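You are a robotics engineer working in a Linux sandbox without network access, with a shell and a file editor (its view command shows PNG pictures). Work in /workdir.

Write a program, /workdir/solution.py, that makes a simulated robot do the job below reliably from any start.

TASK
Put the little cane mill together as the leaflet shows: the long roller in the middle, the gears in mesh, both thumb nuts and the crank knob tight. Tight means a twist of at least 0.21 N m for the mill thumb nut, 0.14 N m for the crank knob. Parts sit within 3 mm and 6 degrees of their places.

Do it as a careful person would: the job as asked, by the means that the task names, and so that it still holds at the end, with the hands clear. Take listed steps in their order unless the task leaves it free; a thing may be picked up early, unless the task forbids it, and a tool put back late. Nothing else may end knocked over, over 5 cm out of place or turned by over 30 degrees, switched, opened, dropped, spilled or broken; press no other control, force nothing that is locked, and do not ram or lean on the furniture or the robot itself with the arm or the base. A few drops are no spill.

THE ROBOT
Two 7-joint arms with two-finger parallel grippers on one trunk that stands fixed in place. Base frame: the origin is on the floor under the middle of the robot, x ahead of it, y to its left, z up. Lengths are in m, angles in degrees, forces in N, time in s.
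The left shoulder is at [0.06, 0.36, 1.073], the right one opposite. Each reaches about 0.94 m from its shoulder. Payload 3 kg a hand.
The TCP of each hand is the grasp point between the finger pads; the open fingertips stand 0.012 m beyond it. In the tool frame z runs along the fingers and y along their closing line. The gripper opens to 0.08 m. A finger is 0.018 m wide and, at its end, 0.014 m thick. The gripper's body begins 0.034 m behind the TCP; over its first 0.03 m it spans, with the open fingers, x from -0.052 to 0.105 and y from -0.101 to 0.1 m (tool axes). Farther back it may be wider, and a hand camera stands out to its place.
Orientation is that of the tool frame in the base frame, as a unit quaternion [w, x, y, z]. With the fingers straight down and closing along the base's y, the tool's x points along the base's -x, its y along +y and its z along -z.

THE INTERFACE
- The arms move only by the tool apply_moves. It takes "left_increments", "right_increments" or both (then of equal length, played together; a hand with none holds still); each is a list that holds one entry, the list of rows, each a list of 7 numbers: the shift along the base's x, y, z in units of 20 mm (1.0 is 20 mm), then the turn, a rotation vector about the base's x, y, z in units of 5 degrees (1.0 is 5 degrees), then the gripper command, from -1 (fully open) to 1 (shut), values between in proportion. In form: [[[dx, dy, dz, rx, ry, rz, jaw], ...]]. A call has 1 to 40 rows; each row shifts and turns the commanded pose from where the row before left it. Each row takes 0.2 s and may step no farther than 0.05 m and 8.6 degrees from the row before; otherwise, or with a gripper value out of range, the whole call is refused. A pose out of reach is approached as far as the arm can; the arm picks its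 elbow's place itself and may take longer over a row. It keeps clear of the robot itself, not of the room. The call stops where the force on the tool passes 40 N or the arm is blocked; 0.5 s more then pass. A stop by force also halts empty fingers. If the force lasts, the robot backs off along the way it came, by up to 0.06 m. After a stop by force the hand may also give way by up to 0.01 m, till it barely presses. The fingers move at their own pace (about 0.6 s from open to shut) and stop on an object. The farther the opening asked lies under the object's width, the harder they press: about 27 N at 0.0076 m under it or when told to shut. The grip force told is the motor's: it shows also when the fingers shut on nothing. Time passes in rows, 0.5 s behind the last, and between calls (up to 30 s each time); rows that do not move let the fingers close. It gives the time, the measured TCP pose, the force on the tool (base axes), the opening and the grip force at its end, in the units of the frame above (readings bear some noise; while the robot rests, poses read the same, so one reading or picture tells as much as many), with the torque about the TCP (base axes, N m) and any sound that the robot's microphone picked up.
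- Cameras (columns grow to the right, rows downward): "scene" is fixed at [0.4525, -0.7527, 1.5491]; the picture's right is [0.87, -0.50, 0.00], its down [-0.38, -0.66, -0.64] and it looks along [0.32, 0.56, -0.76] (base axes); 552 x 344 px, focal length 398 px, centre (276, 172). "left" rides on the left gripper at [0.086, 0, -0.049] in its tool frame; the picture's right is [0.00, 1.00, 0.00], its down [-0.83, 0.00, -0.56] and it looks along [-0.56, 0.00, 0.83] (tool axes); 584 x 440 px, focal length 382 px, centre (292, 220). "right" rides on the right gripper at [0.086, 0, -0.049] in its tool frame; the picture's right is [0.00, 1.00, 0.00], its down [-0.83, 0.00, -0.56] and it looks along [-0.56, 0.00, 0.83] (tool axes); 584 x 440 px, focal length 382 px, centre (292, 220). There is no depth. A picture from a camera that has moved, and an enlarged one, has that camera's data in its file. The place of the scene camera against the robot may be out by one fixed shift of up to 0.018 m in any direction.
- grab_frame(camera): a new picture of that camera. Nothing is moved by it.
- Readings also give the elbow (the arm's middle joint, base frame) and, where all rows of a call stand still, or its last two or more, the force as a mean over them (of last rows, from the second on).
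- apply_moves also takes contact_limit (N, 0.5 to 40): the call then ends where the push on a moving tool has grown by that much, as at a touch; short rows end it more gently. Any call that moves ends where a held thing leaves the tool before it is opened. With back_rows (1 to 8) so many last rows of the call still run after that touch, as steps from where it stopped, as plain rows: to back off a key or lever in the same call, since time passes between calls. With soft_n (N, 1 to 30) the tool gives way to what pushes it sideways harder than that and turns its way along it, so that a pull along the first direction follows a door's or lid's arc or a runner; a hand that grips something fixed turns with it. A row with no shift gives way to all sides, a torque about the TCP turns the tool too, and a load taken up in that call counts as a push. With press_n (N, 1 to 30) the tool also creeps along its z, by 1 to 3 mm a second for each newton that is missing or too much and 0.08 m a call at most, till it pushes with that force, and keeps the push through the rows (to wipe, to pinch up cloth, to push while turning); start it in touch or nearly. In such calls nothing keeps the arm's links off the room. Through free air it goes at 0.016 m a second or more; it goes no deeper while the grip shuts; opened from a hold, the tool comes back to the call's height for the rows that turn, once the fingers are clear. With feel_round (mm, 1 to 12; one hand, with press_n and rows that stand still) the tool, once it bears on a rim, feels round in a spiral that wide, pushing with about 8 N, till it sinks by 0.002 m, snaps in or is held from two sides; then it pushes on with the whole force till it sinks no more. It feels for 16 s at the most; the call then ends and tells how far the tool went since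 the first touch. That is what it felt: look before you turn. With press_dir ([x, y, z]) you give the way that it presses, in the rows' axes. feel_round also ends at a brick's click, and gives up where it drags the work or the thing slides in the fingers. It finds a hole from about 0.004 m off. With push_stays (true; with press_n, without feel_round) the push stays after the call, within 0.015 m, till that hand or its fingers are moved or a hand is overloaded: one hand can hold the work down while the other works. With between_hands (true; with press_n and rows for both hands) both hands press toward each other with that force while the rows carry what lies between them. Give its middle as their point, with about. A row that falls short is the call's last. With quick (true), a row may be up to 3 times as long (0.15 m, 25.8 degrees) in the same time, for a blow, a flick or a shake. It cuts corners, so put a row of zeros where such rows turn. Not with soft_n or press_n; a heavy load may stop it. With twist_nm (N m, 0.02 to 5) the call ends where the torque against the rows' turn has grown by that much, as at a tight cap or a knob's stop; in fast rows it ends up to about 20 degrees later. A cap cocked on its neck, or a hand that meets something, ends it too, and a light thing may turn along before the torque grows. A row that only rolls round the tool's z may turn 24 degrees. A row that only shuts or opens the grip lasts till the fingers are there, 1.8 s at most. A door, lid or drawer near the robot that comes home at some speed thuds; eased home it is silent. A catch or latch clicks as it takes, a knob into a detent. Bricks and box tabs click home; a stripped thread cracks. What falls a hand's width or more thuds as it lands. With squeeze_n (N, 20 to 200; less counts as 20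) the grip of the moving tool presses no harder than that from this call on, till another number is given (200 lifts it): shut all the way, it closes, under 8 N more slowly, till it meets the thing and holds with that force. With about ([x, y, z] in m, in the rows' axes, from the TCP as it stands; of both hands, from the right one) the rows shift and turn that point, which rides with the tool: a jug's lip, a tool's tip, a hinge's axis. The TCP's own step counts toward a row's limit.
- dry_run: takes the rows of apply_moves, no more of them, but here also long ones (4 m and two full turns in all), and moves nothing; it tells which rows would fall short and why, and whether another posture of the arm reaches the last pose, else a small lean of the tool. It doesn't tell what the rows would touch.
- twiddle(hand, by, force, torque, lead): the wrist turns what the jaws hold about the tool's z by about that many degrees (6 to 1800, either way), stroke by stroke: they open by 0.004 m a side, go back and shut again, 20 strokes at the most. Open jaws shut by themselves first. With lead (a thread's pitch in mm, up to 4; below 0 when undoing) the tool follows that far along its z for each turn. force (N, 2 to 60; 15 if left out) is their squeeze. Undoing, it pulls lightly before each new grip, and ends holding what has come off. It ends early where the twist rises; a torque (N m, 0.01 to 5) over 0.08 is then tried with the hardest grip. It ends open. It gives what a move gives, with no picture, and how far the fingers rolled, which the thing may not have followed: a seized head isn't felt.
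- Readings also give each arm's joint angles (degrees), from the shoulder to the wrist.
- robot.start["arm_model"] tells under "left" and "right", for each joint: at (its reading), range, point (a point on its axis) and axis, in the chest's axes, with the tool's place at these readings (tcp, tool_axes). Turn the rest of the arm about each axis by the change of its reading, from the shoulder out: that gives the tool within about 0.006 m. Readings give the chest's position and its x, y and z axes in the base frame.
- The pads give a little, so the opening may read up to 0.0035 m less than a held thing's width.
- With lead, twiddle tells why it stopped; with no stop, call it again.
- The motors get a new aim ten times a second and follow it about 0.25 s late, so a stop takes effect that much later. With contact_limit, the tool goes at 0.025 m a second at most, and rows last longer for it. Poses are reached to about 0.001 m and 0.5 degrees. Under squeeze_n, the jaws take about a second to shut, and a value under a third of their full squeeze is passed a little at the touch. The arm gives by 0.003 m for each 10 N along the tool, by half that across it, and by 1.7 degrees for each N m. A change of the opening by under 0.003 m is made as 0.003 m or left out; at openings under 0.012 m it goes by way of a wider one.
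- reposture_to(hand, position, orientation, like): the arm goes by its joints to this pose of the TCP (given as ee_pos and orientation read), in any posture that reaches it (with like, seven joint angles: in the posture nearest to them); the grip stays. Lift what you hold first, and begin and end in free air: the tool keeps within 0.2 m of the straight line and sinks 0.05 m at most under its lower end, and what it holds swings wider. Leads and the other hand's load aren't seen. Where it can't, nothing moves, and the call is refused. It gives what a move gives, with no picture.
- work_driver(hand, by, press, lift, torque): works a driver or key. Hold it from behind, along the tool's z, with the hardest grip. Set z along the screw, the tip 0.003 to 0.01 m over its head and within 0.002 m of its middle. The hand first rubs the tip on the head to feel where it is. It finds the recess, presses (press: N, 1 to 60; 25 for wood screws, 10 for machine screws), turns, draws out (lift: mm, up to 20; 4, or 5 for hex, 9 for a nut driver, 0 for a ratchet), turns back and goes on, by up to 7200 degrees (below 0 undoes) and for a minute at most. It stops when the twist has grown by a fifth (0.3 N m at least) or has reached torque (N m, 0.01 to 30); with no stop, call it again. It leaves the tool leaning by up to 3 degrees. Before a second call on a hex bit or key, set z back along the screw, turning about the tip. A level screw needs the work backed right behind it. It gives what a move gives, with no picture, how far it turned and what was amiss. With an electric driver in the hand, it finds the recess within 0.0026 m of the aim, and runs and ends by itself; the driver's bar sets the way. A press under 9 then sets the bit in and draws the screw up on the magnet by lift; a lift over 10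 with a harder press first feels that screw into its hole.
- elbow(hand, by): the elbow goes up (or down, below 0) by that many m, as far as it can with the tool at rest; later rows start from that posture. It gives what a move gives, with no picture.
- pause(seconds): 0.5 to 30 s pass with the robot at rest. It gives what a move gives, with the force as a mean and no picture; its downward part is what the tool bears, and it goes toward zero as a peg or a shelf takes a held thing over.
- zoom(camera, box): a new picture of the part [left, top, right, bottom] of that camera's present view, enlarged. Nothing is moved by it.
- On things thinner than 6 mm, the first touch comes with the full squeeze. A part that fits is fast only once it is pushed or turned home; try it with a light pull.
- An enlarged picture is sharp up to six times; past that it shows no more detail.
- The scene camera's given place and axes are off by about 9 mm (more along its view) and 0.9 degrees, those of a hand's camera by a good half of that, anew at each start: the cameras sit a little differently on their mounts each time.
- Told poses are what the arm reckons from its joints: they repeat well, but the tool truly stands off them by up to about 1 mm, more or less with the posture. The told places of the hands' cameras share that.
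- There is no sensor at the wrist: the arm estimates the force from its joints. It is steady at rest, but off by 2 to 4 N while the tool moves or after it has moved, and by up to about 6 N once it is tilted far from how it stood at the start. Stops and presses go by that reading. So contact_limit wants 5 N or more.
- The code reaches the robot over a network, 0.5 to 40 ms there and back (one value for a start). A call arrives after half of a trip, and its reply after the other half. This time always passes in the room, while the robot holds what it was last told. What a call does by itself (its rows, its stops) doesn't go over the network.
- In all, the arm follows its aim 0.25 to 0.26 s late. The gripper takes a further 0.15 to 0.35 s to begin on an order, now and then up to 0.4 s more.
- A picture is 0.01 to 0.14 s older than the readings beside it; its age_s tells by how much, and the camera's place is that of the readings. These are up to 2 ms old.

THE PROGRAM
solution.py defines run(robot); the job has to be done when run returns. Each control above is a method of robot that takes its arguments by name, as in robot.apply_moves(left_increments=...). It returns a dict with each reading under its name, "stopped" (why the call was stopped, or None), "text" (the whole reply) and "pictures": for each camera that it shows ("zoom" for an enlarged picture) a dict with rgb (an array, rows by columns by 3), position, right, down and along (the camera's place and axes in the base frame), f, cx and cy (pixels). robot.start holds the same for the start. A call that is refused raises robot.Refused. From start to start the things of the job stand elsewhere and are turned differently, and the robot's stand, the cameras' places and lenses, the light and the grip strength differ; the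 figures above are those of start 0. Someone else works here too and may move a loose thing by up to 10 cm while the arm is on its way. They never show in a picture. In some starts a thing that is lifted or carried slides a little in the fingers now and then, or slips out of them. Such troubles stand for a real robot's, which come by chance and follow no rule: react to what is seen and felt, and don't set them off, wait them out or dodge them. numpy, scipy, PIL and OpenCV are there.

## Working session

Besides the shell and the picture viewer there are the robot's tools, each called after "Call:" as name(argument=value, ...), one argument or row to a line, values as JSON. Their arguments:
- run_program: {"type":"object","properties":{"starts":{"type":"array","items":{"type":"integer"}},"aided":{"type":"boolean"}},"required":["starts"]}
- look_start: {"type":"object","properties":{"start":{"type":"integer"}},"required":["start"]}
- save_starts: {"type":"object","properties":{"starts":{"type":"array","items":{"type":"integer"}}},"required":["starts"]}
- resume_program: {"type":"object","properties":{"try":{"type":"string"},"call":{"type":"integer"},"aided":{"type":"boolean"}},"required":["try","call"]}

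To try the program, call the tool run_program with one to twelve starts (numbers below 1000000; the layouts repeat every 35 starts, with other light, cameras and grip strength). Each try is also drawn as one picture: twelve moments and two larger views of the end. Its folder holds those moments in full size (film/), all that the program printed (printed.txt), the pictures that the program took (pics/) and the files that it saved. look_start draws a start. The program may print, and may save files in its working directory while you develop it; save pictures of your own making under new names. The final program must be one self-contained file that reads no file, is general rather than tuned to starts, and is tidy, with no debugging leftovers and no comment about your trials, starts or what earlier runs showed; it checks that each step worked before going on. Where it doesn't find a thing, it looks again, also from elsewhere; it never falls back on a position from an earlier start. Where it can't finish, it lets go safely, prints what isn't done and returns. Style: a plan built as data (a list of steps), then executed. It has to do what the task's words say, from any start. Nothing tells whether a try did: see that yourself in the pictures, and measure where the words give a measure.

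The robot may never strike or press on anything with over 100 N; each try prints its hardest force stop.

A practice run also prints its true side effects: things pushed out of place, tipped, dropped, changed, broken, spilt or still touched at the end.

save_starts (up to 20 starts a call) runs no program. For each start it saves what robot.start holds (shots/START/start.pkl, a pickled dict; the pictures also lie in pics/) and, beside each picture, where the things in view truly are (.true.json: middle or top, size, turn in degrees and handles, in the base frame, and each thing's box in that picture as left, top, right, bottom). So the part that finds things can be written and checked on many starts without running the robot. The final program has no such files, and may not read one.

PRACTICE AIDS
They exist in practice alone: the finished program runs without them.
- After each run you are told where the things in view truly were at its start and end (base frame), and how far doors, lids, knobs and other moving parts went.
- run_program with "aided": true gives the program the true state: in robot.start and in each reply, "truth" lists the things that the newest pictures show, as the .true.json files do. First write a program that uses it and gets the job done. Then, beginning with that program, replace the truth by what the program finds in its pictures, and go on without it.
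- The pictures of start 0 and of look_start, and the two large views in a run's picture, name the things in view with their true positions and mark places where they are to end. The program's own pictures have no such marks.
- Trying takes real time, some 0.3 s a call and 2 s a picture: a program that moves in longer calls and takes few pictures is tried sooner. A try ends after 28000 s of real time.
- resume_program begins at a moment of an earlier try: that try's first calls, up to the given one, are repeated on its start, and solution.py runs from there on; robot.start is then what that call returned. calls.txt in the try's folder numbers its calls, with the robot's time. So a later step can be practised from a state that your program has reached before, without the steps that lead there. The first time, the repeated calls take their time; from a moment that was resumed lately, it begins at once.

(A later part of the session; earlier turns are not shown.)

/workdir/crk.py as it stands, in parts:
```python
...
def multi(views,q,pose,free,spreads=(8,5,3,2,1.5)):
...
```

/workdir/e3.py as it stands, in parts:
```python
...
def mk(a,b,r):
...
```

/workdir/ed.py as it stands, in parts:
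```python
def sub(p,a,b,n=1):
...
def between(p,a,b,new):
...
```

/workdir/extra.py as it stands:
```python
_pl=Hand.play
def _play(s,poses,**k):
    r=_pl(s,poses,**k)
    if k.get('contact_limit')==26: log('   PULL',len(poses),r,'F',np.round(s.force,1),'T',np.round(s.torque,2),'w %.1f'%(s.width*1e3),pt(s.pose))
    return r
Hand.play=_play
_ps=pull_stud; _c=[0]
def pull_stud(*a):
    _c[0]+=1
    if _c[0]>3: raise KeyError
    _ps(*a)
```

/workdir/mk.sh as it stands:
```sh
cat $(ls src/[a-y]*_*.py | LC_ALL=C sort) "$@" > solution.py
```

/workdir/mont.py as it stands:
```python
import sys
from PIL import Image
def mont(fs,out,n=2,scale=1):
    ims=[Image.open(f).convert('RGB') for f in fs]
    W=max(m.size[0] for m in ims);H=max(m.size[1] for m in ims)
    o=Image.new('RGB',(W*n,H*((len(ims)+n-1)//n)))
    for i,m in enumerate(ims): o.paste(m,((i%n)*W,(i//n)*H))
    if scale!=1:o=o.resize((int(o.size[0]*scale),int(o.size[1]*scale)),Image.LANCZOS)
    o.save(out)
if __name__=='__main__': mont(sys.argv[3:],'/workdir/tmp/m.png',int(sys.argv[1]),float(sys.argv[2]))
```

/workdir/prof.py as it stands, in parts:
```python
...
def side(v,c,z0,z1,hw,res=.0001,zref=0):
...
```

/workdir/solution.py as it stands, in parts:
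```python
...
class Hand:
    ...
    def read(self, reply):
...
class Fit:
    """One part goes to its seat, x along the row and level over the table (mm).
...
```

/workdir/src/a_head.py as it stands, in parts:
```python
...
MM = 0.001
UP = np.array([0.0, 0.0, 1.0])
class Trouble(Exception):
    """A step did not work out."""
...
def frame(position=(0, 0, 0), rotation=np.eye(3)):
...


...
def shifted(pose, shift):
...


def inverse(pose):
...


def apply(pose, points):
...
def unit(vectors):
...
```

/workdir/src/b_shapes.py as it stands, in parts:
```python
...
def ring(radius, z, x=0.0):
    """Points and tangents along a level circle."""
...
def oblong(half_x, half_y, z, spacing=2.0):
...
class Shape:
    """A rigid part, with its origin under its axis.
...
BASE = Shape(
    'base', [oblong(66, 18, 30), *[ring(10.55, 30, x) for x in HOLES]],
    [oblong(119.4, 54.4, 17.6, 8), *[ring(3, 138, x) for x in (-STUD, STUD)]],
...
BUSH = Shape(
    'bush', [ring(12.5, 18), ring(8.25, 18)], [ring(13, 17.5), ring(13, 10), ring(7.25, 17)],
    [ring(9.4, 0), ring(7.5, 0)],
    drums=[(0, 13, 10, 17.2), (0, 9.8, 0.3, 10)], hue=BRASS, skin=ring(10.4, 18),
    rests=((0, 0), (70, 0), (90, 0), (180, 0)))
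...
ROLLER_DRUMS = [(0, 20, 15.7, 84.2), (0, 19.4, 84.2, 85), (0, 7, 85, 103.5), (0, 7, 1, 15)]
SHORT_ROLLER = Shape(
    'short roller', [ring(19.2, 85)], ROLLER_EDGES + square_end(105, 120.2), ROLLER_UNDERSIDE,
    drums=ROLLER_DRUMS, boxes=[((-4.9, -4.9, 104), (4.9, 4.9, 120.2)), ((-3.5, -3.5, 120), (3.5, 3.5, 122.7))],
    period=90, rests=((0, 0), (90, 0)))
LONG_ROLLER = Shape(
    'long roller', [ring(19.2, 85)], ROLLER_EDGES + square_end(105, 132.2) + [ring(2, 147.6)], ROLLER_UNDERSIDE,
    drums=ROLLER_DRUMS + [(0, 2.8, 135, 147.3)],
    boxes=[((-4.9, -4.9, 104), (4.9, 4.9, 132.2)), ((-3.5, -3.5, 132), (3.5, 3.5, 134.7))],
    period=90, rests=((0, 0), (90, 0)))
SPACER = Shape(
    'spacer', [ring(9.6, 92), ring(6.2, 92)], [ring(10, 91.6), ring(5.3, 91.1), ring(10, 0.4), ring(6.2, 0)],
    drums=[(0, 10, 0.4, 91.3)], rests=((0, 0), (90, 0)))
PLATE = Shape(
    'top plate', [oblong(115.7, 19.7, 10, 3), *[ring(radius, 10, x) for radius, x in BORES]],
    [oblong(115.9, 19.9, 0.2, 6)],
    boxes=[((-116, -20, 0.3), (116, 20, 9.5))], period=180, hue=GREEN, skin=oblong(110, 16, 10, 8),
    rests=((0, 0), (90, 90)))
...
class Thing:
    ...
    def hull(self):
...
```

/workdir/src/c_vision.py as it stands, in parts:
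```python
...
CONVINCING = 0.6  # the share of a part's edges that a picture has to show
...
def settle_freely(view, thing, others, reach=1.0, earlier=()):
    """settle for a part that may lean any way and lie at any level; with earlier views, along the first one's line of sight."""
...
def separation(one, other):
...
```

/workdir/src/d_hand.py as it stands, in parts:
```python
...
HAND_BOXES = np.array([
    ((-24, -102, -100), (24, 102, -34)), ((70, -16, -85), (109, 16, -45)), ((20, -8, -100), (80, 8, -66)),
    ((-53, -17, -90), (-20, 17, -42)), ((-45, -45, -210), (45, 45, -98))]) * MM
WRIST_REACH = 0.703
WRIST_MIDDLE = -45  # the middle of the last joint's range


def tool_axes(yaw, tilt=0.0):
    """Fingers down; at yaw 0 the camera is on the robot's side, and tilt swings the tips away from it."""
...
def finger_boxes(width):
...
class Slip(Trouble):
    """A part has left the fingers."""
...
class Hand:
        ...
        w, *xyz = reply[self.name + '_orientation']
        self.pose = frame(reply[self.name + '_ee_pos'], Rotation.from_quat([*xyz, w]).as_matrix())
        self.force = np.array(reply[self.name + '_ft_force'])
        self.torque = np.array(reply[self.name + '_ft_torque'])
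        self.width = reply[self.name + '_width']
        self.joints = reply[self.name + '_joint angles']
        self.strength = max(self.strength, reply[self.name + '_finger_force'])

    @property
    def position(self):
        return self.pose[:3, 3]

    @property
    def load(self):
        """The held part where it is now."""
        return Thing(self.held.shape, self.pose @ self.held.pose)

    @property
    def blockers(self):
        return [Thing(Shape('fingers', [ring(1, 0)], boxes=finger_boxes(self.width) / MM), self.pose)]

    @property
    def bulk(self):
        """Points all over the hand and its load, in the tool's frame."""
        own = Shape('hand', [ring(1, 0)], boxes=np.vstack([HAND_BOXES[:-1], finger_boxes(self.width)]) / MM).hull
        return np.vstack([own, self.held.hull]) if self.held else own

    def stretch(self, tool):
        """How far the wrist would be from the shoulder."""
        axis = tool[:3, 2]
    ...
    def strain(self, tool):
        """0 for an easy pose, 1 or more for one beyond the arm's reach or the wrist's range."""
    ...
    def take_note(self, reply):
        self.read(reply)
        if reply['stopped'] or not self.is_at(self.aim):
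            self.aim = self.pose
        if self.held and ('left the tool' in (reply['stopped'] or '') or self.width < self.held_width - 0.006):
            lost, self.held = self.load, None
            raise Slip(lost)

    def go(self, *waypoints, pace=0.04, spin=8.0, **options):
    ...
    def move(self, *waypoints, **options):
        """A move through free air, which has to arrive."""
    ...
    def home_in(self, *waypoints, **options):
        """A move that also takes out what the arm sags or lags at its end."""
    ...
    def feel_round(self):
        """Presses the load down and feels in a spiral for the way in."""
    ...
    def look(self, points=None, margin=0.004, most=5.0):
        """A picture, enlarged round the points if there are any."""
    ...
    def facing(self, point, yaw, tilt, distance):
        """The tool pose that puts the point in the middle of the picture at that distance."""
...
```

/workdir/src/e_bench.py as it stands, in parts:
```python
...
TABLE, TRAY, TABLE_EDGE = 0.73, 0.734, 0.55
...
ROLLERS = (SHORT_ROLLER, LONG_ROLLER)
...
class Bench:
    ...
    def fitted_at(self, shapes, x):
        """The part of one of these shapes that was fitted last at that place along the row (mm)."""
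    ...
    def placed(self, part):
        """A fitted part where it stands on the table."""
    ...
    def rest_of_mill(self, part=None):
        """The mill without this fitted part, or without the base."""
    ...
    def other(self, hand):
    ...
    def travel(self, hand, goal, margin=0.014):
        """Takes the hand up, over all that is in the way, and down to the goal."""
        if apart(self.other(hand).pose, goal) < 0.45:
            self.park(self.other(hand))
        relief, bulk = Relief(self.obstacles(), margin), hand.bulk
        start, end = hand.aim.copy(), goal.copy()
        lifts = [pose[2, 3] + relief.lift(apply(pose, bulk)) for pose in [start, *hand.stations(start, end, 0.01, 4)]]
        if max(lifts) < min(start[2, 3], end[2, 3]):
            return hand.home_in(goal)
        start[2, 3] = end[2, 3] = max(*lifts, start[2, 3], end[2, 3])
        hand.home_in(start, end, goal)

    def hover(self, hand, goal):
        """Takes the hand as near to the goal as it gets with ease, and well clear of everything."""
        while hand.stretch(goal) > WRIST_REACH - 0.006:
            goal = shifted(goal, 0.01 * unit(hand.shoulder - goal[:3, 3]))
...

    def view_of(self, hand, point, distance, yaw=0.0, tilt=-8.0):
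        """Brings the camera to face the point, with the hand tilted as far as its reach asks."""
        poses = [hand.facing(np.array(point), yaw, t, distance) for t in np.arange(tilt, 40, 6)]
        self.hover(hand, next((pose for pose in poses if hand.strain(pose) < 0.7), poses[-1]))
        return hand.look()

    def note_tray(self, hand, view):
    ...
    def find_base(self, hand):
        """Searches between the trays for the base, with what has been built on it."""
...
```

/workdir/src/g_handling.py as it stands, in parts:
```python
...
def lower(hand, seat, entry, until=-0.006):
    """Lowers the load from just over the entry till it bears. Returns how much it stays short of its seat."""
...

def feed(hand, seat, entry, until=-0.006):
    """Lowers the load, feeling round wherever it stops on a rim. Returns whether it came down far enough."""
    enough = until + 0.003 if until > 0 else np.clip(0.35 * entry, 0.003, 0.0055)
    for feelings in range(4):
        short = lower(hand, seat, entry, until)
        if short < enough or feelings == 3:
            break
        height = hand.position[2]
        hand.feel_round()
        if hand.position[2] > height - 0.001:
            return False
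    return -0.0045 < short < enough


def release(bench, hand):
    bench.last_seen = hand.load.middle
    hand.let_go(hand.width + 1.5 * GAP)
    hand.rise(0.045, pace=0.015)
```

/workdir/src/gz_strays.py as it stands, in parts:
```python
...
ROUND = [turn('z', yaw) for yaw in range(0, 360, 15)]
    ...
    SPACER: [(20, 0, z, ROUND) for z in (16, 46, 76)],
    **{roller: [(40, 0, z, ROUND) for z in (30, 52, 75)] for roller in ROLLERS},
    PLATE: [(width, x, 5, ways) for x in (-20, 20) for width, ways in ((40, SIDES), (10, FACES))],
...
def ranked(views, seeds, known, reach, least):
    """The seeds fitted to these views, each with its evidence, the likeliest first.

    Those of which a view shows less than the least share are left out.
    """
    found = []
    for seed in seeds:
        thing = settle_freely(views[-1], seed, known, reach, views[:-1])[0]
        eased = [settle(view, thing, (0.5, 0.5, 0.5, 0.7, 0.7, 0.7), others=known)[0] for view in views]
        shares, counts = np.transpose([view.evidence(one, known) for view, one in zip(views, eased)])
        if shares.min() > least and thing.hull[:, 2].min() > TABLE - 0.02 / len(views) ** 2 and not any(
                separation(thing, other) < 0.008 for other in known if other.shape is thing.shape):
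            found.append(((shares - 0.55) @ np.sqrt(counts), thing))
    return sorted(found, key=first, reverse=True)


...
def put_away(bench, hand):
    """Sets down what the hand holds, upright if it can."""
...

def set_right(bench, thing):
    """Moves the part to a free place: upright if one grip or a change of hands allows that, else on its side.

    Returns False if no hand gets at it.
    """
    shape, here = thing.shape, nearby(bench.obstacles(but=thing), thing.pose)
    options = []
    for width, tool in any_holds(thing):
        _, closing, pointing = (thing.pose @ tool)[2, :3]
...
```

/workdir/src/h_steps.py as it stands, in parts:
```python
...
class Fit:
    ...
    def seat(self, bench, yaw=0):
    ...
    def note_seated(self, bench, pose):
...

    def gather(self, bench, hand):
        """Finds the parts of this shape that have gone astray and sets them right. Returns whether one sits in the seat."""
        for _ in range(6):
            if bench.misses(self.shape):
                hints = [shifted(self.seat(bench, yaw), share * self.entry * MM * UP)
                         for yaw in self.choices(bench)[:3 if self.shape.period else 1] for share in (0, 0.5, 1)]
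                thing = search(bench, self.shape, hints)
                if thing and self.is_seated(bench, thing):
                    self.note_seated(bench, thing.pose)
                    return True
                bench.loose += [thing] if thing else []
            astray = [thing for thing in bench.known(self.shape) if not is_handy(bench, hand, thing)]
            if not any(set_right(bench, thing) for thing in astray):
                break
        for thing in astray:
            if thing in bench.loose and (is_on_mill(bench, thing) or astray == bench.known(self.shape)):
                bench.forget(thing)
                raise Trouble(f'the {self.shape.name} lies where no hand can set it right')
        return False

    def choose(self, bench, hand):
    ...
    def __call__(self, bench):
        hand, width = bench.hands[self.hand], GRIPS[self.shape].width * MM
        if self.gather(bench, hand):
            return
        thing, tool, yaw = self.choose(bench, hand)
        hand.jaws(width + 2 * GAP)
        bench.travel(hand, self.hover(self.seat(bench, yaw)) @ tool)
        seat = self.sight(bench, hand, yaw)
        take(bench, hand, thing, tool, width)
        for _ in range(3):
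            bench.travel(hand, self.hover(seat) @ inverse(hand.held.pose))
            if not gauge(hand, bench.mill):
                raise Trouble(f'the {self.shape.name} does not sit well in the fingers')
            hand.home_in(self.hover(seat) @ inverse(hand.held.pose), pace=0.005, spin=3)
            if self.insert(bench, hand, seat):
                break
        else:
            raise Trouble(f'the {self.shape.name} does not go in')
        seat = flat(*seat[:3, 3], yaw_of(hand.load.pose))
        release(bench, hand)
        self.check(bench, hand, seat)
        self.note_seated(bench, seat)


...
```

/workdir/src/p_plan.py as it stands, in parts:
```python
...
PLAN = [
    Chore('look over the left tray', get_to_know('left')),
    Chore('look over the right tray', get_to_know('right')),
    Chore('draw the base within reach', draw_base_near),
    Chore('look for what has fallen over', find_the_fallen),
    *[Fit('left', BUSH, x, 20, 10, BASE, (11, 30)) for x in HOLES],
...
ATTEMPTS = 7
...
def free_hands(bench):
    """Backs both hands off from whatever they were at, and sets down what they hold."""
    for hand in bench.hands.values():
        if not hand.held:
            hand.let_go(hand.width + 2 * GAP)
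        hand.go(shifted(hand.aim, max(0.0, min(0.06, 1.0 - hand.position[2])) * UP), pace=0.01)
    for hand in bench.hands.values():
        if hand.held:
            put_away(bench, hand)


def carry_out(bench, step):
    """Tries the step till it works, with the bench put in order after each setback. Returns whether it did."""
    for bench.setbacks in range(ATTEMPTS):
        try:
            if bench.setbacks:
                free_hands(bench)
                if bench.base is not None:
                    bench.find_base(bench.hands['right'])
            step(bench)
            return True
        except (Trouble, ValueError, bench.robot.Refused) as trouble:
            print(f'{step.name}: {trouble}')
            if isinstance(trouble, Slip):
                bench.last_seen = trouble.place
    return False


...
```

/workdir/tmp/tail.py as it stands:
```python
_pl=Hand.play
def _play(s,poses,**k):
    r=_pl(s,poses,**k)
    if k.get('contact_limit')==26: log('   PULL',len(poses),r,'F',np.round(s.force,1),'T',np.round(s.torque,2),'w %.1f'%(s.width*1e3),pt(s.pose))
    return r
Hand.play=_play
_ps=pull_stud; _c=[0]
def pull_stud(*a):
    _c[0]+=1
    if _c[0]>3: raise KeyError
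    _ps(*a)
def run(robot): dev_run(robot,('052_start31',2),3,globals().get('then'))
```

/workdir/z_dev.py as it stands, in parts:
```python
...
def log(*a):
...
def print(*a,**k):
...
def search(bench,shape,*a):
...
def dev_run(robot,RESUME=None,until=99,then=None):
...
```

```bash
cd /workdir && for s in 32 33; do echo == $s; awk '/DROP .*roller/{f=1} f' runs/052_start$s/log.txt | grep -v "^  File\|^    \S\|~~~\|fit refit\|sight_closely" | cut -c1-150 | head -22; done; sed -n '/^class Shape/,/^def /p' src/b_shapes.py | head -50
```

```text
== 32
 405  584.5 DROP long roller [713.0 -11.8 875.2 y-78.8 l0.2]
 406  585.9    ~ ['heard: thud']
 407  587.0 TROUBLE fit the long roller at +0 mm, 22 mm up: the long roller slipped out of the fingers
 429  633.3    ranked 1 2 -> [('[637.6 -44.4 752.8 y-30.0 l8.7]', '2.7'), ('[625.3 -35.3 741.9 y17.6 l4.6]', '0.6')]
 456  713.8    ranked 1 2 -> [('[1012.1 -244.3 753.6 y-19.0 l90.2]', '2.5'), ('[986.1 -239.1 766.7 y169.6 l92.2]', '-0.2')]
 457  713.8    ranked 1 3 -> [('[1023.9 -72.4 750.6 y-9.1 l91.1]', '0.8'), ('[1007.3 -68.0 762.5 y126.2 l91.1]', '0.5')]
 481  768.9    ranked 1 2 -> [('[1086.8 118.9 748.3 y-13.1 l90.7]', '-0.1')]
 554  978.2    found long roller None real 1209
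 554  978.2 TROUBLE fit the long roller at +0 mm, 22 mm up: no long roller is to be had
 573 1035.3    ranked 1 4 -> [('[637.7 -44.2 753.5 y-30.0 l8.7]', '2.4'), ('[621.6 -32.6 741.7 y61.2 l4.7]', '0.3')]
 585 1070.9    ranked 1 5 -> [('[691.3 -63.1 736.3 y7.6 l2.9]', '-0.8')]
 603 1123.8    ranked 1 2 -> [('[1008.4 -244.3 754.4 y158.3 l88.9]', '2.8'), ('[985.8 -239.6 766.7 y-160.7 l92.3]', '0.1')]
 605 1123.8    ranked 1 3 -> [('[1024.2 -73.0 750.2 y-8.6 l91.1]', '1.3'), ('[1004.1 -67.6 765.7 y153.4 l91.1]', '0.6')]
 626 1179.2    ranked 1 2 -> [('[1074.6 122.2 757.7 y147.0 l90.6]', '-0.1')]
 703 1396.3    found long roller None real 1707
 703 1396.3 TROUBLE fit the long roller at +0 mm, 22 mm up: no long roller is to be had
 725 1454.2    ranked 1 1 -> [('[614.3 -26.8 728.2 y-15.4 l4.7]', '0.4')]
 750 1535.6    ranked 1 2 -> [('[1005.3 -243.7 756.8 y-27.7 l90.4]', '1.7')]
 751 1535.6    ranked 1 1 -> [('[1002.0 -171.6 743.7 y-12.9 l89.1]', '-0.5')]
 752 1535.6    ranked 1 3 -> [('[969.2 -348.3 759.8 y-99.0 l95.9]', '-0.6')]
 771 1595.5    ranked 1 2 -> [('[1074.3 122.5 758.0 y-14.8 l90.6]', '0.2')]
 827 1796.5    ranked 1 2 -> [('[822.6 585.0 766.9 y-1.6 l100.7]', '1.6'), ('[822.6 585.0 767.1 y18.3 l100.7]', '1.5')]
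== 33
 418  591.7 DROP short roller [780.8 95.8 817.6 y-16.5 l0.3]
 420  594.7 TROUBLE fit the short roller at +42 mm, 22 mm up: the short roller slipped out of the fingers
 436  621.1    ranked 1 2 -> [('[746.6 156.3 755.4 y150.9 l90.7]', '4.7'), ('[746.6 156.3 755.4 y150.9 l90.7]', '4.7')]
 437  621.1    ranked 1 1 -> [('[839.0 184.1 776.0 y167.8 l91.6]', '0.8')]
 442  641.1    ranked 2 2 -> [('[746.4 155.6 753.4 y151.4 l90.9]', '4.0')]
 452  652.2    ranked 1 1 -> [('[747.4 155.9 756.0 y175.4 l90.4]', '2.8')]
 458  674.1    ranked 2 1 -> [('[746.3 155.5 755.1 y152.9 l91.2]', '4.5')]
 464  678.1    ranked 1 3 -> [('[843.9 78.7 736.4 y-1.3 l0.3]', '3.8'), ('[844.7 75.7 735.2 y39.5 l0.7]', '3.5')]
 470  699.1    ranked 2 3 -> [('[843.7 79.5 737.5 y-0.6 l0.0]', '6.6'), ('[843.6 79.6 737.4 y37.0 l0.1]', '3.6')]
 470  699.1    found short roller [843.7 79.5 737.5 y-0.6 l0.0] real 832
 479  710.4    fit <genexpr> short roller 0.74 d [ 1.1 -0.2 -0.2] [0.  0.  1.5] [844.8 79.3 737.3 y0.9 l0.0]
 479  710.4    fit settle_freely short roller 0.78 d [-0.1 -0.2  0.7] [0.6 2.1 2.9] [846.0 79.9 736.9 y-2.7 l0.7]
 479  710.4    fit settle_freely short roller 0.79 d [0. 0. 0.] [-0.   0.1  0.1] [846.0 79.9 736.9 y-2.8 l0.6]
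 484  715.9    grip w 9.5 F 40 [844.6 79.1 858.2 y1 t24] J 18 59 4 66 -20 35 35
 489  722.6    fit gauge short roller 0.72 d [ 0.1 -0.2  0.4] [ 0.1  0.2 -0.3] [633.7 -53.8 779.4 y-48.8 l0.4]
 489  722.6    fit gauge short roller 0.72 d [ 0.1 -0.2  0.4] [ 0.1  0.2 -0.8] [633.7 -53.8 779.4 y-49.3 l0.4]
 489  722.6    in hand [14.1 -0.1 32.6] w 9.5
 493  729.1    lower short 0.4 dxy [ 0.1 -0.1] dF [-0.5 -0.7  1.8] [633.0 -54.2 873.8 y-48 t24]
 496  732.0    fit check short roller 0.76 d [0.2 0.6 0.1] [ 0.2 -0.2 -0.7] [634.1 -54.2 753.0 y-49.0 l0.3]
 496  732.0 STEP 9 fit the long roller at +0 mm, 22 mm up real 854
 505  741.6    fit <genexpr> long roller 0.11 d [-3.2  3.5 -0.4] [-0.  -0.   1.6] [844.7 81.3 733.3 y0.1 l0.0]
 505  741.6    fit settle_freely long roller 0.11 d [ 0.1 -0.4 -0.4] [-1.  -1.3 -1.3] [843.5 81.3 733.9 y1.9 l0.9]
class Shape:
    """A rigid part, with its origin under its axis.

    top: the level edges by which it is searched for; more: its other edges; under: those of its underside;
    drums: (x, radius, low, high); boxes: (low corner, high corner);
    period: the turn about its axis after which it looks the same (0 if round); lookalikes: turns at which it nearly does;
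    hue: range of its top's hue in degrees (None for bare steel), sampled at the points in skin;
    rests: the ways in which it can lie, each as a pitch and, before that, a roll about its axis.
    """
    name: str
    top: list
    more: list = field(default_factory=list)
    under: list = field(default_factory=list)
    drums: list = field(default_factory=list)
    boxes: list = field(default_factory=list)
    period: float = 0
    lookalikes: tuple = (0,)
    hue: tuple = None
    skin: np.ndarray = None
    rests: tuple = ((0, 0), (90, 0), (180, 0))

    def __post_init__(self):
        self.top = np.vstack(self.top)
        self.height = self.top[0, 2]
        self.edges = np.vstack([self.top, *self.more])
        self.drums = np.reshape(self.drums, (-1, 4)) * MM
        self.boxes = np.reshape(self.boxes, (-1, 2, 3)) * MM
        hull = [ring(r / MM, z / MM, x / MM)[::2, :3] for x, r, low, high in self.drums
                for z in np.linspace(low, high, 2 + int((high - low) / 0.008))]
        for low, high in self.boxes:
            grid = [np.linspace(a, b, 2 + int((b - a) / 0.008)) for a, b in zip(low, high)]
            hull.append(np.array(list(itertools.product(*grid))))
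        self.hull = np.vstack(hull)
        self.middle = (self.hull.min(0) + self.hull.max(0)) / 2
        self.radius = np.linalg.norm(self.top[:, :2], axis=1).max()
        self.round_top = np.abs((self.top[:, :3] * self.top[:, 3:]).sum(1)).max() < 1e-6

    def outline(self, eye):
        """All edges, with the drums' sides as they show from the eye (in the part's frame)."""
        found = [self.edges, *(self.under if eye[2] < self.middle[2] else [])]
        for x, radius, low, high in self.drums:
            distance = np.hypot(eye[0] - x, eye[1])
            if distance > 1.5 * radius:
                for side in (-1, 1):
                    angle = np.arctan2(eye[1], eye[0] - x) + side * np.arccos(radius / distance)
                    foot = np.array([x + radius * np.cos(angle), radius * np.sin(angle), 0])
                    found.append(line((foot + low * UP) / MM, (foot + high * UP) / MM, 1.5))
        return np.vstack(found)

    def hides(self, points, eye, give=0.25 * MM):
```

```bash
cd /workdir && ls runs/052_start32 | grep -E "^o04[0-3]" | tr '\n' ' '; ls runs/052_start32/pics | grep -E "^4[0-3].*png" | tr '\n' ' '; grep "STEP [789]" -A12 runs/052_start32/log.txt | grep "check" | cut -c1-130; python3 mont.py 2 0.9 runs/052_start32/o0429_*.jpg $(ls runs/052_start32/pics/4[12]*.png | head -3)
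```

```text
o0422_45.jpg o0423_46.jpg o0429_47.jpg o0430_48.jpg o0431_49.jpg o0435_50.jpg 400_zoom.png 406_zoom.png 411_left.png 412_zoom.png 417_zoom.png 428_zoom.png 434_zoom.png 437_left.png 438_zoom.png  362  533.8    fit check short roller 0.96 d [-0.4  0.   3.2] [-0.2 -0.3  0.3] [722.4 -57.2 752.3 y-22.3 l0.3]
 389  563.4    fit check short roller 0.88 d [-0.2  0.3 -0.2] [-0.1 -0.3  1. ] [638.6 -44.3 752.0 y-22.3 l0.3]
```

View /workdir/tmp/m.png

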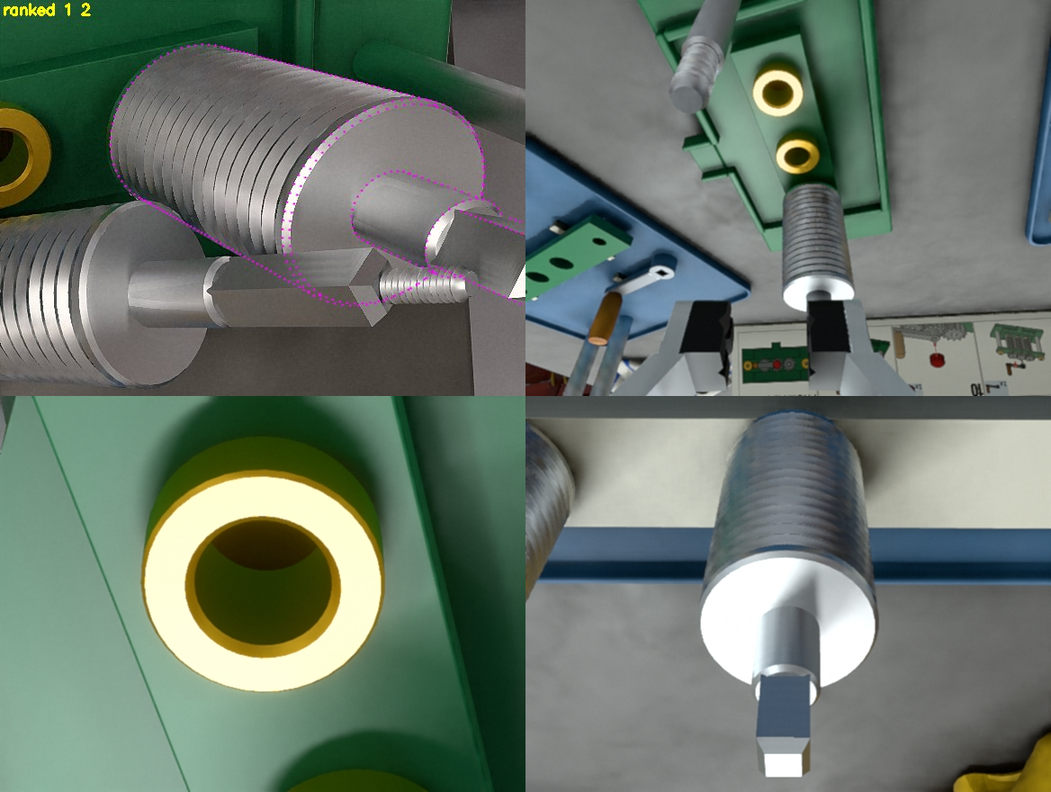

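```bash
cd /workdir && sed -n '/^def settle_alike/,$p' src/c_vision.py | sed -n '/^def settle_freely/,/^def settle_turned/p;/^def strays/,/^def adjust/p;/^def separation/,/^def /p;/^def overlap/,/^def /p' ; grep -n "def separation" -A8 src/b_shapes.py;  grep -n "def overlap" -A8 src/b_shapes.py; cat offl.py | cut -c1-200
```

```text
def strays(view, shape, spots, known, tile):
    """Poses near these spots, lying any way, at which edges that no known thing explains resemble the part."""
    unexplained = np.ones(view.rgb.shape[:2], np.uint8)
    for pixel in view.project(view.visible(known)[:, :3]).astype(int) if known else ():
        cv2.circle(unexplained, pixel.tolist(), 2, 0, -1)
    vectors = edge_field(view.tone, 1.5, unexplained)
    steps = np.arange(-tile / 2, tile / 2, 0.002)
    shifts = np.array(list(itertools.product(steps, steps, [0])))
    if shape.hue:
        tinted = cv2.erode(has_hue(view.rgb, shape.hue, 0.15).astype(np.uint8), np.ones((5, 5)))
        reach = 1 + 2 * np.linalg.norm(shape.skin[:, :3] - shape.middle, axis=1).min() / tile
        spots = [spot for spot in spots if sample(tinted, view.project(spot + reach * shifts)[None]).any()]
    found = []
    for poses, spot in itertools.product(list(stances(shape)), spots):
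        slides = view.project(spot + shifts) - view.project(spot)
        best = (0.0, None)
        for pose in poses:
            pose = shifted(pose, spot)
            eye = apply(inverse(pose), view.eye)
            edges = shape.outline(eye)
            edges = edges[::1 + len(edges) // 130]
            pixels, tangents = view.trace(carried(pose, edges[~shape.hides(edges[:, :3], eye)]))
            stencil = doubled(tangents) - doubled(tangents).mean(0)
            scores = np.einsum('ijk,jk->i', sample(vectors, pixels + slides[:, None]), stencil) / len(pixels)
            best = max(best, (scores.max(), Thing(shape, shifted(pose, shifts[scores.argmax()]))), key=first)
        if best[0] > 0.08 and view.coloured(best[1]):
            found.append(best)
    return [thing for _, thing in sorted(found, key=first, reverse=True)]


def settle_freely(view, thing, others, reach=1.0, earlier=()):
def settle_freely(view, thing, others, reach=1.0, earlier=()):
    """settle for a part that may lean any way and lie at any level; with earlier views, along the first one's line of sight."""
    """settle for a part that may lean any way and lie at any level; with earlier views, along the first one's line of sight."""
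    share = 0.0
    share = 0.0
    for scale in (reach, 0.3 * reach):
    for scale in (reach, 0.3 * reach):
        pivot = (*earlier, view)[0].facing(thing.middle)
        pivot = (*earlier, view)[0].facing(thing.middle)
        angle = min(25.0, np.degrees(0.008 / np.linalg.norm(np.ptp(thing.shape.hull, axis=0)) * 2))
        angle = min(25.0, np.degrees(0.008 / np.linalg.norm(np.ptp(thing.shape.hull, axis=0)) * 2))
        span = scale * np.array([2.5, 2.5, 18, angle, angle, angle / 2])
        span = scale * np.array([2.5, 2.5, 18, angle, angle, angle / 2])
        motion, share = fit(view, [thing], pivot, (3, 3, 8, 8, 8, 8), span, others, 0.7 * scale + 0.2, earlier)
        motion, share = fit(view, [thing], pivot, (3, 3, 8, 8, 8, 8), span, others, 0.7 * scale + 0.2, earlier)
        thing = Thing(thing.shape, motion @ thing.pose)
        thing = Thing(thing.shape, motion @ thing.pose)
    return thing, share
    return thing, share




def separation(one, other):
def separation(one, other):
def separation(one, other):
    return float(np.linalg.norm(one.middle - other.middle))
    return float(np.linalg.norm(one.middle - other.middle))
    return float(np.linalg.norm(one.middle - other.middle))






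def overlap(one, other):
def overlap(one, other):
def overlap(one, other):
def overlap(one, other):
    """Whether two parts would take up the same room."""
    """Whether two parts would take up the same room."""
    """Whether two parts would take up the same room."""
    return cKDTree(one.hull).query(other.hull, distance_upper_bound=0.004)[0].min() < 0.004 and \
    return cKDTree(one.hull).query(other.hull, distance_upper_bound=0.004)[0].min() < 0.004 and \
    return cKDTree(one.hull).query(other.hull, distance_upper_bound=0.004)[0].min() < 0.004 and \
        apart(one.pose, other.pose) < 0.8 * max(one.shape.radius, other.shape.radius) + 0.004
        apart(one.pose, other.pose) < 0.8 * max(one.shape.radius, other.shape.radius) + 0.004
        apart(one.pose, other.pose) < 0.8 * max(one.shape.radius, other.shape.radius) + 0.004






def adjust_mount(views, things, steady):
def adjust_mount(views, things, steady):
def adjust_mount(views, things, steady):
    """The camera's mount and the parts' poses that suit all these pictures best, and the misfit in px.

    The first views, steady in number, differ by the last joint alone; for the others the arm may stand a little off.
    """
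    sightings = []
    for (number, view), (index, thing) in itertools.product(enumerate(views), enumerate(things)):
        if view.shows(thing.top).mean() > 0.6:
            seen, share = settle(view, thing, (6, 6, 4, 1, 1, 2), (11, 11, 0, 0, 0, 0))
            if share > CONVINCING:
                edges = view.visible([seen])[::2]
                pixels, normals, offsets, strengths = view.crossings(edges, 2)
                offset, weight = pick_crossings(offsets, strengths, np.zeros(len(edges)), 1.0)
                sightings.append((number, index, apply(inverse(seen.pose), edges[:, :3]),
                                  pixels + offset[:, None] * normals, normals * np.sqrt(weight)[:, None]))
    wobbles = np.outer([0.1 if n < steady else 1 for n in range(len(views))], in_si((0.5,) * 3 + (0.15,) * 3))

    def unpack(values):
        mount, arm, parts = np.split(values, [6, 6 + wobbles.size])
        mount = nudges(np.eye(4), mount * in_si((5, 5, 6, 0.5, 0.5, 0.5)))[0]
        for view, wobble in zip(views, nudges(np.eye(4), arm.reshape(-1, 6) * wobbles)):
            view.pose = view.told @ wobble @ mount
        return mount, [Thing(t.shape, t.pose @ flat(*own[:3] * 0.01, own[3] * 3))
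                       for t, own in zip(things, parts.reshape(-1, 4))]

    def misfit(values):
        moved = unpack(values)[1]
        errors = [((views[number].project(apply(moved[index].pose, points)) - pixels) * normals).sum(1)
                  for number, index, points, pixels, normals in sightings]
        return np.concatenate([values, *[error / (1 + error ** 2) ** 0.25 for error in errors]])

    values = least_squares(misfit, np.zeros(6 + wobbles.size + 4 * len(things)), ftol=1e-4).x
    return *unpack(values), float(np.median(np.abs(misfit(values))))
exec(open('dbg.py').read())
def bench_at(run,step,drop=()):
    class R:
        start=pickle.load(open(f'runs/{run}/start.pkl','rb')); Refused=KeyError
    d=pickle.load(open(f'runs/{run}/s%02d.pkl'%step,'rb')); b=Bench(R)
    T=lambda t:Thing(SH[t[0]],t[1])
    b.trays,b.base=d['trays'],d['base']; b.loose=[T(t) for t in d['loose'] if t[0] not in drop]; b.homes=[T(t) for t in d['homes']]; b.fitted=[T(t) for t in d['fitted']]
    for n,h in d['hands'].items(): b.hands[n].mount=h['mount']
    return b
Hand.can_reach=lambda s,*a:True; Bench.park=lambda s,h:None
def take(bench,hand,thing,tool,width): print(' take',hand.name,ps(thing.pose),'tilt %.0f'%(180-lean_of(thing.pose@tool))); bench.forget(thing); bench.now=thing.shape
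def set_down(bench,hand,seat,depth): print(' set',ps(seat),depth); bench.loose.append(Thing(bench.now,seat))
def lay(shape,x,y,yaw,pitch,z=TABLE,roll=0):
    p=frame(rotation=turn('z',yaw)@turn('y',pitch)@turn('z',roll)); return Thing(shape,shifted(p,np.array([x,y,z])-[*apply(p,shape.middle)[:2],apply(p,shape.hull)[:,2].min()]))
def table(b,t):
    H=list(any_holds(t)); here=nearby(b.obstacles(t),t.pose); by=collections.defaultdict(list)
    for w,tool in H:
        s=min(setting_down(t.shape,tool,w,True),key=first,default=(None,))[0]
        by[round((180-lean_of(t.pose@tool))/6)*6,None if s is None else round(s)].append(round(min(awkwardness(h,t.pose@tool,w+2*GAP,here) for h in b.hands.values()),1))
    print(t.shape.name,ps(t.pose),len(H),{k:min(v) for k,v in sorted(by.items(),key=lambda kv:kv[0][0])})
def last_fit(run,name,upto):
    r=max([r for r in records(run) if r['things'][0].shape.name==name and r['n']==upto and r['slack'][3]==8],key=lambda r:r['share']); return Thing(SH[name],r['m']@r['things'][0].pose)
```

```bash
cd /workdir && cat > e4.py <<'E'
from ed import *
sub('src/b_shapes.py',"[oblong(66, 18, 30), *[ring(10.55","[oblong(65.7, 17.7, 30), *[ring(10.55")
sub('src/b_shapes.py',"period=90, rests=((0, 0), (90, 0)))","period=90, rests=ROLLER_RESTS)",2)
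sub('src/b_shapes.py',"SHORT_ROLLER = Shape(","ROLLER_RESTS = ((0, 0), (30, 0), (60, 0), (90, 0))\nSHORT_ROLLER = Shape(")
# hand
sub('src/d_hand.py',"WRIST_MIDDLE = -45  # the middle of the last joint's range\n","WRIST_MIDDLE = -45  # the middle of the last joint's range\nTHREAD = 0.139  # how high on the long roller the fingertips end when it has slid down to its thread\n")
sub('src/d_hand.py','''    @property
    def bulk(self):
        """Points all over the hand and its load, in the tool's frame."""
        own = Shape('hand', [ring(1, 0)], boxes=np.vstack([HAND_BOXES[:-1], finger_boxes(self.width)]) / MM).hull
        return np.vstack([own, self.held.hull]) if self.held else own
''','''    @property
    def slid(self):
        """The held part as low as it may come to hang: fingers that lose the long roller's square catch its thread."""
        if self.held.shape is not LONG_ROLLER or self.held_width > 0.015:
            return self.held
        tips = apply(inverse(self.held.pose), 0.012 * UP)
        return Thing(LONG_ROLLER, self.held.pose @ frame((tips[2] - THREAD) * UP))

    @property
    def bulk(self):
        """Points all over the hand and its load, in the tool's frame."""
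        own = Shape('hand', [ring(1, 0)], boxes=np.vstack([HAND_BOXES[:-1], finger_boxes(self.width)]) / MM).hull
        return np.vstack([own, self.held.hull, self.slid.hull]) if self.held else own
''')
sub('src/d_hand.py','''        if self.held and ('left the tool' in (reply['stopped'] or '') or self.width < self.held_width - 0.006):
            lost, self.held = self.load, None
            raise Slip(lost)
''','''        if not self.held:
            return
        if self.held.shape is LONG_ROLLER and 0.004 < self.width < 0.007 < self.held_width:
            self.held, self.held_width = self.slid, self.width
            raise Trouble('the long roller has slid down in the fingers')
        if 'left the tool' in (reply['stopped'] or '') or self.width < max(self.held_width - 0.006, 0.002):
            lost, self.held = self.load, None
            raise Slip(lost)
''')
# bench
sub('src/e_bench.py','''        if max(lifts) < min(start[2, 3], end[2, 3]):
            return hand.home_in(goal)
        start[2, 3] = end[2, 3] = max(*lifts, start[2, 3], end[2, 3])
        hand.home_in(start, end, goal)
''','''        if max(lifts) < min(start[2, 3], end[2, 3]):
            return hand.home_in(goal)
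        start[2, 3] = end[2, 3] = max(*lifts, start[2, 3], end[2, 3])
        if not hand.held:
            return hand.home_in(start, end, goal)
        hand.move(start, end)
        hand.home_in(goal, pace=0.005, contact_limit=15)
''')
# feed
between('src/g_handling.py','def feed(','def release(','''def feed(hand, seat, entry, until=-0.006):
    """Lowers the load. Where it stops on a rim, it is tried a little nearer to the camera and farther from it,
    which pictures tell least well, and then felt in. Returns whether it came down far enough."""
    enough = until + 0.003 if until > 0 else np.clip(0.35 * entry, 0.003, 0.0055)
    nearer = unit(hand.aim[:3, 0] * [1, 1, 0])
    short = lower(hand, seat, entry, until)
    for nudge in (1.2, -2.3, 1.1):
        if short >= enough:
            raised = shifted(hand.aim, 0.004 * UP)
            hand.go(raised, shifted(raised, nudge * MM * nearer), pace=0.004)
            short = lower(hand, seat, entry, until)
    for _ in range(3):
        if short >= enough:
            height = hand.position[2]
            hand.feel_round()
            if hand.position[2] > height - 0.001:
                return False
            short = lower(hand, seat, entry, until)
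    return -0.0045 < short < enough


''')
# strays
sub('src/gz_strays.py',"**{roller: [(40, 0, z, ROUND) for z in (30, 52, 75)] for roller in ROLLERS},","**{roller: [(9.8, 0, 117, ROUND[::6]), *[(40, 0, z, ROUND) for z in (30, 52, 75)]] for roller in ROLLERS},")
sub('src/gz_strays.py','''        if shares.min() > least and thing.hull[:, 2].min() > TABLE - 0.02 / len(views) ** 2 and not any(
                separation(thing, other) < 0.008 for other in known if other.shape is thing.shape):
''','''        twins = [other for other in known if other.shape is thing.shape or {other.shape, thing.shape} <= {*ROLLERS}]
        if shares.min() > least and thing.hull[:, 2].min() > TABLE - 0.02 / len(views) ** 2 and not any(
                separation(thing, Thing(thing.shape, other.pose)) < 0.008 for other in twins):
''')
E
cat ed.py; python3 e4.py; grep -n "^class Shape" -B2 src/b_shapes.py;  grep -n "def stances" -A14 src/*.py; sed -n '/^class Thing/,/^def /p' src/b_shapes.py
```

```text
def sub(p,a,b,n=1):
    p='/workdir/'+p; s=open(p).read(); assert s.count(a)==n,(p,a,s.count(a)); open(p,'w').write(s.replace(a,b))
def between(p,a,b,new):
    p='/workdir/'+p; s=open(p).read(); i=s.index(a); j=s.index(b,i) if b else len(s); open(p,'w').write(s[:i]+new+s[j:])
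37-
38-@dataclass(eq=False)
39:class Shape:
src/c_vision.py:283:def stances(shape):
src/c_vision.py-284-    """For each way in which the part can lie, its poses at all yaws, with its middle over the origin."""
src/c_vision.py-285-    for pitch, roll in shape.rests:
src/c_vision.py-286-        pose = frame(rotation=turn('y', pitch) @ turn('z', roll))
src/c_vision.py-287-        hull = apply(pose, shape.hull)
src/c_vision.py-288-        pose = shifted(pose, -np.array([*apply(pose, shape.middle)[:2], hull[:, 2].min()]))
src/c_vision.py-289-        period = 360 if pitch % 180 else shape.period or 1
src/c_vision.py-290-        spacing = np.degrees(0.0035 / np.ptp(hull[:, :2], axis=0).max() * 2)
src/c_vision.py-291-        yield [flat(0, 0, 0, yaw) @ pose for yaw in np.arange(0, period, spacing)]
src/c_vision.py-292-
src/c_vision.py-293-
src/c_vision.py-294-def strays(view, shape, spots, known, tile):
src/c_vision.py-295-    """Poses near these spots, lying any way, at which edges that no known thing explains resemble the part."""
src/c_vision.py-296-    unexplained = np.ones(view.rgb.shape[:2], np.uint8)
src/c_vision.py-297-    for pixel in view.project(view.visible(known)[:, :3]).astype(int) if known else ():
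class Thing:
    shape: Shape
    pose: np.ndarray

    @property
    def hull(self):
        return apply(self.pose, self.shape.hull)

    @property
    def middle(self):
        return apply(self.pose, self.shape.middle)

    @property
    def top(self):
        return apply(self.pose, self.shape.top[:, :3])
```

```bash
cd /workdir && cat > e4.py <<'E'
from ed import *
H='src/h_steps.py'
sub(H,'''    def gather(self, bench, hand):
        """Finds the parts of this shape that have gone astray and sets them right. Returns whether one sits in the seat."""
        for _ in range(6):
''','''    def own(self, bench):
        """The part that this step has fitted, or None."""
        return next((part for part in bench.fitted if part.shape is self.shape
                     and np.abs(part.pose[:3, 3] / MM - (self.x, 0, self.level)).max() < 12), None)

    def review(self, bench):
        """Strikes the part off the mill if it stood free in the base and is now seen there from no side."""
        hand, part = bench.hands[self.hand], self.own(bench)
        if part and self.shape is not SPACER and part is bench.fitted_at([BUSH, *ROLLERS], self.x):
            thing = bench.placed(part)
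            for yaw in (0, 60, -60):
                bench.face(hand, thing.middle, 0.28, yaw)
                seen, share = settle_freely(hand.look(thing.hull), thing, bench.rest_of_mill(part), 0.6)
                if share > CONVINCING and separation(seen, thing) < 0.008:
                    return
            bench.fitted.remove(part)
            bench.last_seen = thing.middle

    def gather(self, bench):
        """Finds the parts of this shape that have gone astray and sets them right, unless one sits in the seat."""
        hand = bench.hands[self.hand]
        for _ in range(6):
''')
sub(H,'''                    self.note_seated(bench, thing.pose)
                    return True
''','''                    return self.note_seated(bench, thing.pose)
''')
sub(H,'''lies where no hand can set it right')
        return False
''','''lies where no hand can set it right')
''')
sub(H,'''        if self.gather(bench, hand):
            return
''','''        if not self.own(bench):
            self.gather(bench)
        if self.own(bench):
            return
''')
sub('src/e_bench.py','''    def view_of(self, hand, point, distance, yaw=0.0, tilt=-8.0):
        """Brings the camera to face the point, with the hand tilted as far as its reach asks."""
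        poses = [hand.facing(np.array(point), yaw, t, distance) for t in np.arange(tilt, 40, 6)]
        self.hover(hand, next((pose for pose in poses if hand.strain(pose) < 0.7), poses[-1]))
        return hand.look()
''','''    def face(self, hand, point, distance, yaw=0.0):
        """Brings the camera to face the point, with the hand tilted as far as its reach asks."""
        poses = [hand.facing(np.array(point), yaw, tilt, distance) for tilt in range(-8, 40, 6)]
        self.hover(hand, next((pose for pose in poses if hand.strain(pose) < 0.7), poses[-1]))

    def view_of(self, hand, point, distance, yaw=0.0):
        self.face(hand, point, distance, yaw)
        return hand.look()
''')
P='src/p_plan.py'
sub(P,'''        if hand.held:
            put_away(bench, hand)

''','''        if hand.held:
            (put_away if bench.setbacks < ATTEMPTS - 1 else lay_down)(bench, hand)


def mend(bench, steps):
    """Until the plate holds them, parts can be knocked out of the base: finds which were, and fits them again."""
    fits = [step for step in steps if isinstance(step, Fit)]
    if not any(part.shape is PLATE for part in bench.fitted):
        for step in reversed(fits):
            step.review(bench)
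        undone = [step for step in fits if not step.own(bench)]
        if len(undone) > 1:
            for step in reversed(undone):
                step.gather(bench)
            for step in undone:
                step(bench)

''')
sub(P,'''                if bench.base is not None:
                    bench.find_base(bench.hands['right'])
''','''            if bench.setbacks and bench.base is not None and step in PLAN:
                bench.find_base(bench.hands['right'])
                mend(bench, PLAN[:PLAN.index(step) + 1])
''')
sub('src/gz_strays.py','''def set_right(bench, thing):''','''def lay_down(bench, hand):
    """Lowers the load over the hand's tray till it touches anything, and lets go."""
    bench.hover(hand, frame((*bench.trays[hand.name].mean(0), 0.95), tool_axes(0)))
    hand.go(shifted(hand.aim, (TRAY - hand.position[2]) * UP), pace=0.005, contact_limit=8)
    release(bench, hand)


def set_right(bench, thing):''')
E
python3 e4.py; grep -n "view_of(" src/*.py | grep -v "def "; grep -n "^class Thing" -B1 src/b_shapes.py; : > extra.py; sh go.sh 052_start40 9 13
```

```text
src/e_bench.py:179:        view = self.view_of(hand, (*middle, TRAY), distance)
src/e_bench.py:187:                self.note_tray(hand, self.view_of(hand, (0.75, aside * hand.side, TRAY), 0.42))
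src/e_bench.py:228:            view = self.view_of(hand, (around[0] + ahead, around[1] + aside, TABLE + 0.03), 0.36)
src/gz_strays.py:81:        view, known = bench.view_of(hand, (min(x, 0.9), y, TRAY), 0.33, yaw), bench.mill + bench.loose
src/h_steps.py:344:        view = bench.view_of(hand, crank.pose[:3, 3], 0.3)
164-@dataclass(eq=False)
165:class Thing:
/workdir/runs/052_start40 call 286
```

```bash
cd /workdir && cat > multi.sh <<'E'
# sh multi.sh RUN_startN:step:until ... : one dev build that resumes whichever of these its start time matches
python3 - "$@" <<'P'
import sys,re,pickle
opts=[]
for a in sys.argv[1:]:
    run,step,until=a.split(':'); t=float(re.search(r'(\d+\.\d) STEP %s '%step,open(f'runs/{run}/log.txt').read()).group(1))
    print(run,'call',pickle.load(open(f'runs/{run}/s%02d.pkl'%int(step),'rb'))['n']); opts.append((t,run,int(step),int(until)))
open('tmp/tail.py','w').write(open('extra.py').read()+f"\ndef run(robot):\n    global CASE\n    t,r,s,u=CASE=min({opts},key=lambda o:abs(o[0]-robot.start['t']))\n    dev_run(robot,(r,s),u,globals().get('then'))\n")
P
sh mk.sh z_dev.py tmp/tail.py && python3 -c "import ast;ast.parse(open('solution.py').read())"
E
cat > extra.py <<'E'
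_call=Fit.__call__; _once=[]
def _c(s,b):
    if CASE[2]==10 and not _once: _once.append(1); raise Trouble('forced')
    _call(s,b)
Fit.__call__=_c
E
sh multi.sh 052_start40:9:10 052_start40:10:12 052_start31:2:7
```

```text
052_start40 call 286
052_start40 call 363
052_start31 call 88
```

Call:
resume_program(
  try="052_start40",
  call=286,
)

```text
start 40: the program ran to its end; ended at 513 s after 89 calls; force stops 0; side effects: none; picture: runs/054_start40/film.png
truly, at the start (base frame, m): cane mill base middle [0.821, -0.142, 0.799], turned -93.0 degrees; mill bush middle [0.78, 0.235, 0.743], turned -90.0 degrees; mill bush middle [0.72, 0.235, 0.743], turned -90.0 degrees; short mill roller middle [0.86, 0.235, 0.797], turned -90.0 degrees; mill gear middle [0.65, 0.235, 0.741], turned -90.0 degrees; mill bush middle [0.807, 0.163, 0.743], turned 14.0 degrees; mill bush middle [0.727, 0.173, 0.743], turned 33.0 degrees; long mill roller middle [0.86, 0.065, 0.81], turned -90.0 degrees; mill gear middle [0.65, 0.15, 0.741], turned -90.0 degrees; mill bush middle [0.781, 0.086, 0.743], turned -55.0 degrees; mill bush middle [0.72, 0.065, 0.743], turned -90.0 degrees; short mill roller middle [0.86, 0.15, 0.797], turned -90.0 degrees; mill gear middle [0.65, 0.065, 0.741], turned -90.0 degrees; mill spacer middle [0.878, -0.469, 0.78], turned -86.0 degrees; mill spacer middle [0.882, -0.529, 0.78], turned -86.0 degrees; mill top plate middle [0.749, -0.432, 0.747], turned -86.0 degrees
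truly, at the end (base frame, m): cane mill base middle [0.66, -0.117, 0.799], turned -131.0 degrees; mill bush middle [0.72, 0.235, 0.743], turned -90.0 degrees; short mill roller middle [0.639, -0.154, 0.813], turned -147.0 degrees; mill gear middle [0.65, 0.235, 0.741], turned -90.0 degrees; mill bush middle [0.807, 0.163, 0.743], turned 14.0 degrees; long mill roller middle [0.667, -0.122, 0.826], turned -131.0 degrees; mill gear middle [0.65, 0.15, 0.741], turned -90.0 degrees; mill bush middle [0.781, 0.086, 0.743], turned -55.0 degrees; mill bush middle [0.667, -0.122, 0.759], turned -60.0 degrees; short mill roller middle [0.695, -0.092, 0.813], turned -117.0 degrees; mill gear middle [0.65, 0.065, 0.741], turned -90.0 degrees; mill spacer middle [0.878, -0.469, 0.78], turned -86.0 degrees; mill spacer middle [0.882, -0.529, 0.78], turned -86.0 degrees; mill top plate middle [0.749, -0.432, 0.747], turned -86.0 degrees; mill crank middle [0.812, -0.365, 0.766], turned -86.0 degrees; mill thumb nut middle [0.658, -0.353, 0.741], turned -86.0 degrees
```

Call:
resume_program(
  try="052_start40",
  call=363,
)

```text
start 40: the program ran to its end; ended at 1408 s after 466 calls; force stops 0; side effects: none; picture: runs/055_start40/film.png
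truly, at the start (base frame, m): cane mill base middle [0.821, -0.142, 0.799], turned -93.0 degrees; mill bush middle [0.78, 0.235, 0.743], turned -90.0 degrees; mill bush middle [0.72, 0.235, 0.743], turned -90.0 degrees; short mill roller middle [0.86, 0.235, 0.797], turned -90.0 degrees; mill gear middle [0.65, 0.235, 0.741], turned -90.0 degrees; mill bush middle [0.807, 0.163, 0.743], turned 14.0 degrees; mill bush middle [0.727, 0.173, 0.743], turned 33.0 degrees; long mill roller middle [0.86, 0.065, 0.81], turned -90.0 degrees; mill gear middle [0.65, 0.15, 0.741], turned -90.0 degrees; mill bush middle [0.781, 0.086, 0.743], turned -55.0 degrees; mill bush middle [0.72, 0.065, 0.743], turned -90.0 degrees; short mill roller middle [0.86, 0.15, 0.797], turned -90.0 degrees; mill gear middle [0.65, 0.065, 0.741], turned -90.0 degrees; mill spacer middle [0.878, -0.469, 0.78], turned -86.0 degrees; mill spacer middle [0.882, -0.529, 0.78], turned -86.0 degrees; mill top plate middle [0.749, -0.432, 0.747], turned -86.0 degrees
truly, at the end (base frame, m): cane mill base middle [0.66, -0.117, 0.799], turned -131.0 degrees; mill bush middle [0.72, 0.235, 0.743], turned -90.0 degrees; short mill roller middle [0.639, -0.154, 0.813], turned -147.0 degrees; mill gear middle [0.65, 0.235, 0.741], turned -90.0 degrees; mill bush middle [0.807, 0.163, 0.743], turned 14.0 degrees; long mill roller middle [0.666, -0.122, 0.826], turned -131.0 degrees; mill gear middle [0.65, 0.15, 0.741], turned -90.0 degrees; mill bush middle [0.781, 0.086, 0.743], turned -55.0 degrees; mill bush middle [0.667, -0.122, 0.759], turned -58.0 degrees; short mill roller middle [0.695, -0.092, 0.813], turned -117.0 degrees; mill gear middle [0.65, 0.065, 0.741], turned -90.0 degrees; mill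 spacer middle [0.6, -0.198, 0.794], turned -43.0 degrees; mill spacer middle [0.863, -0.579, 0.748], turned 23.0 degrees; mill top plate middle [0.749, -0.432, 0.747], turned -86.0 degrees; mill crank middle [0.812, -0.365, 0.766], turned -86.0 degrees; mill thumb nut middle [0.658, -0.353, 0.741], turned -86.0 degrees
```

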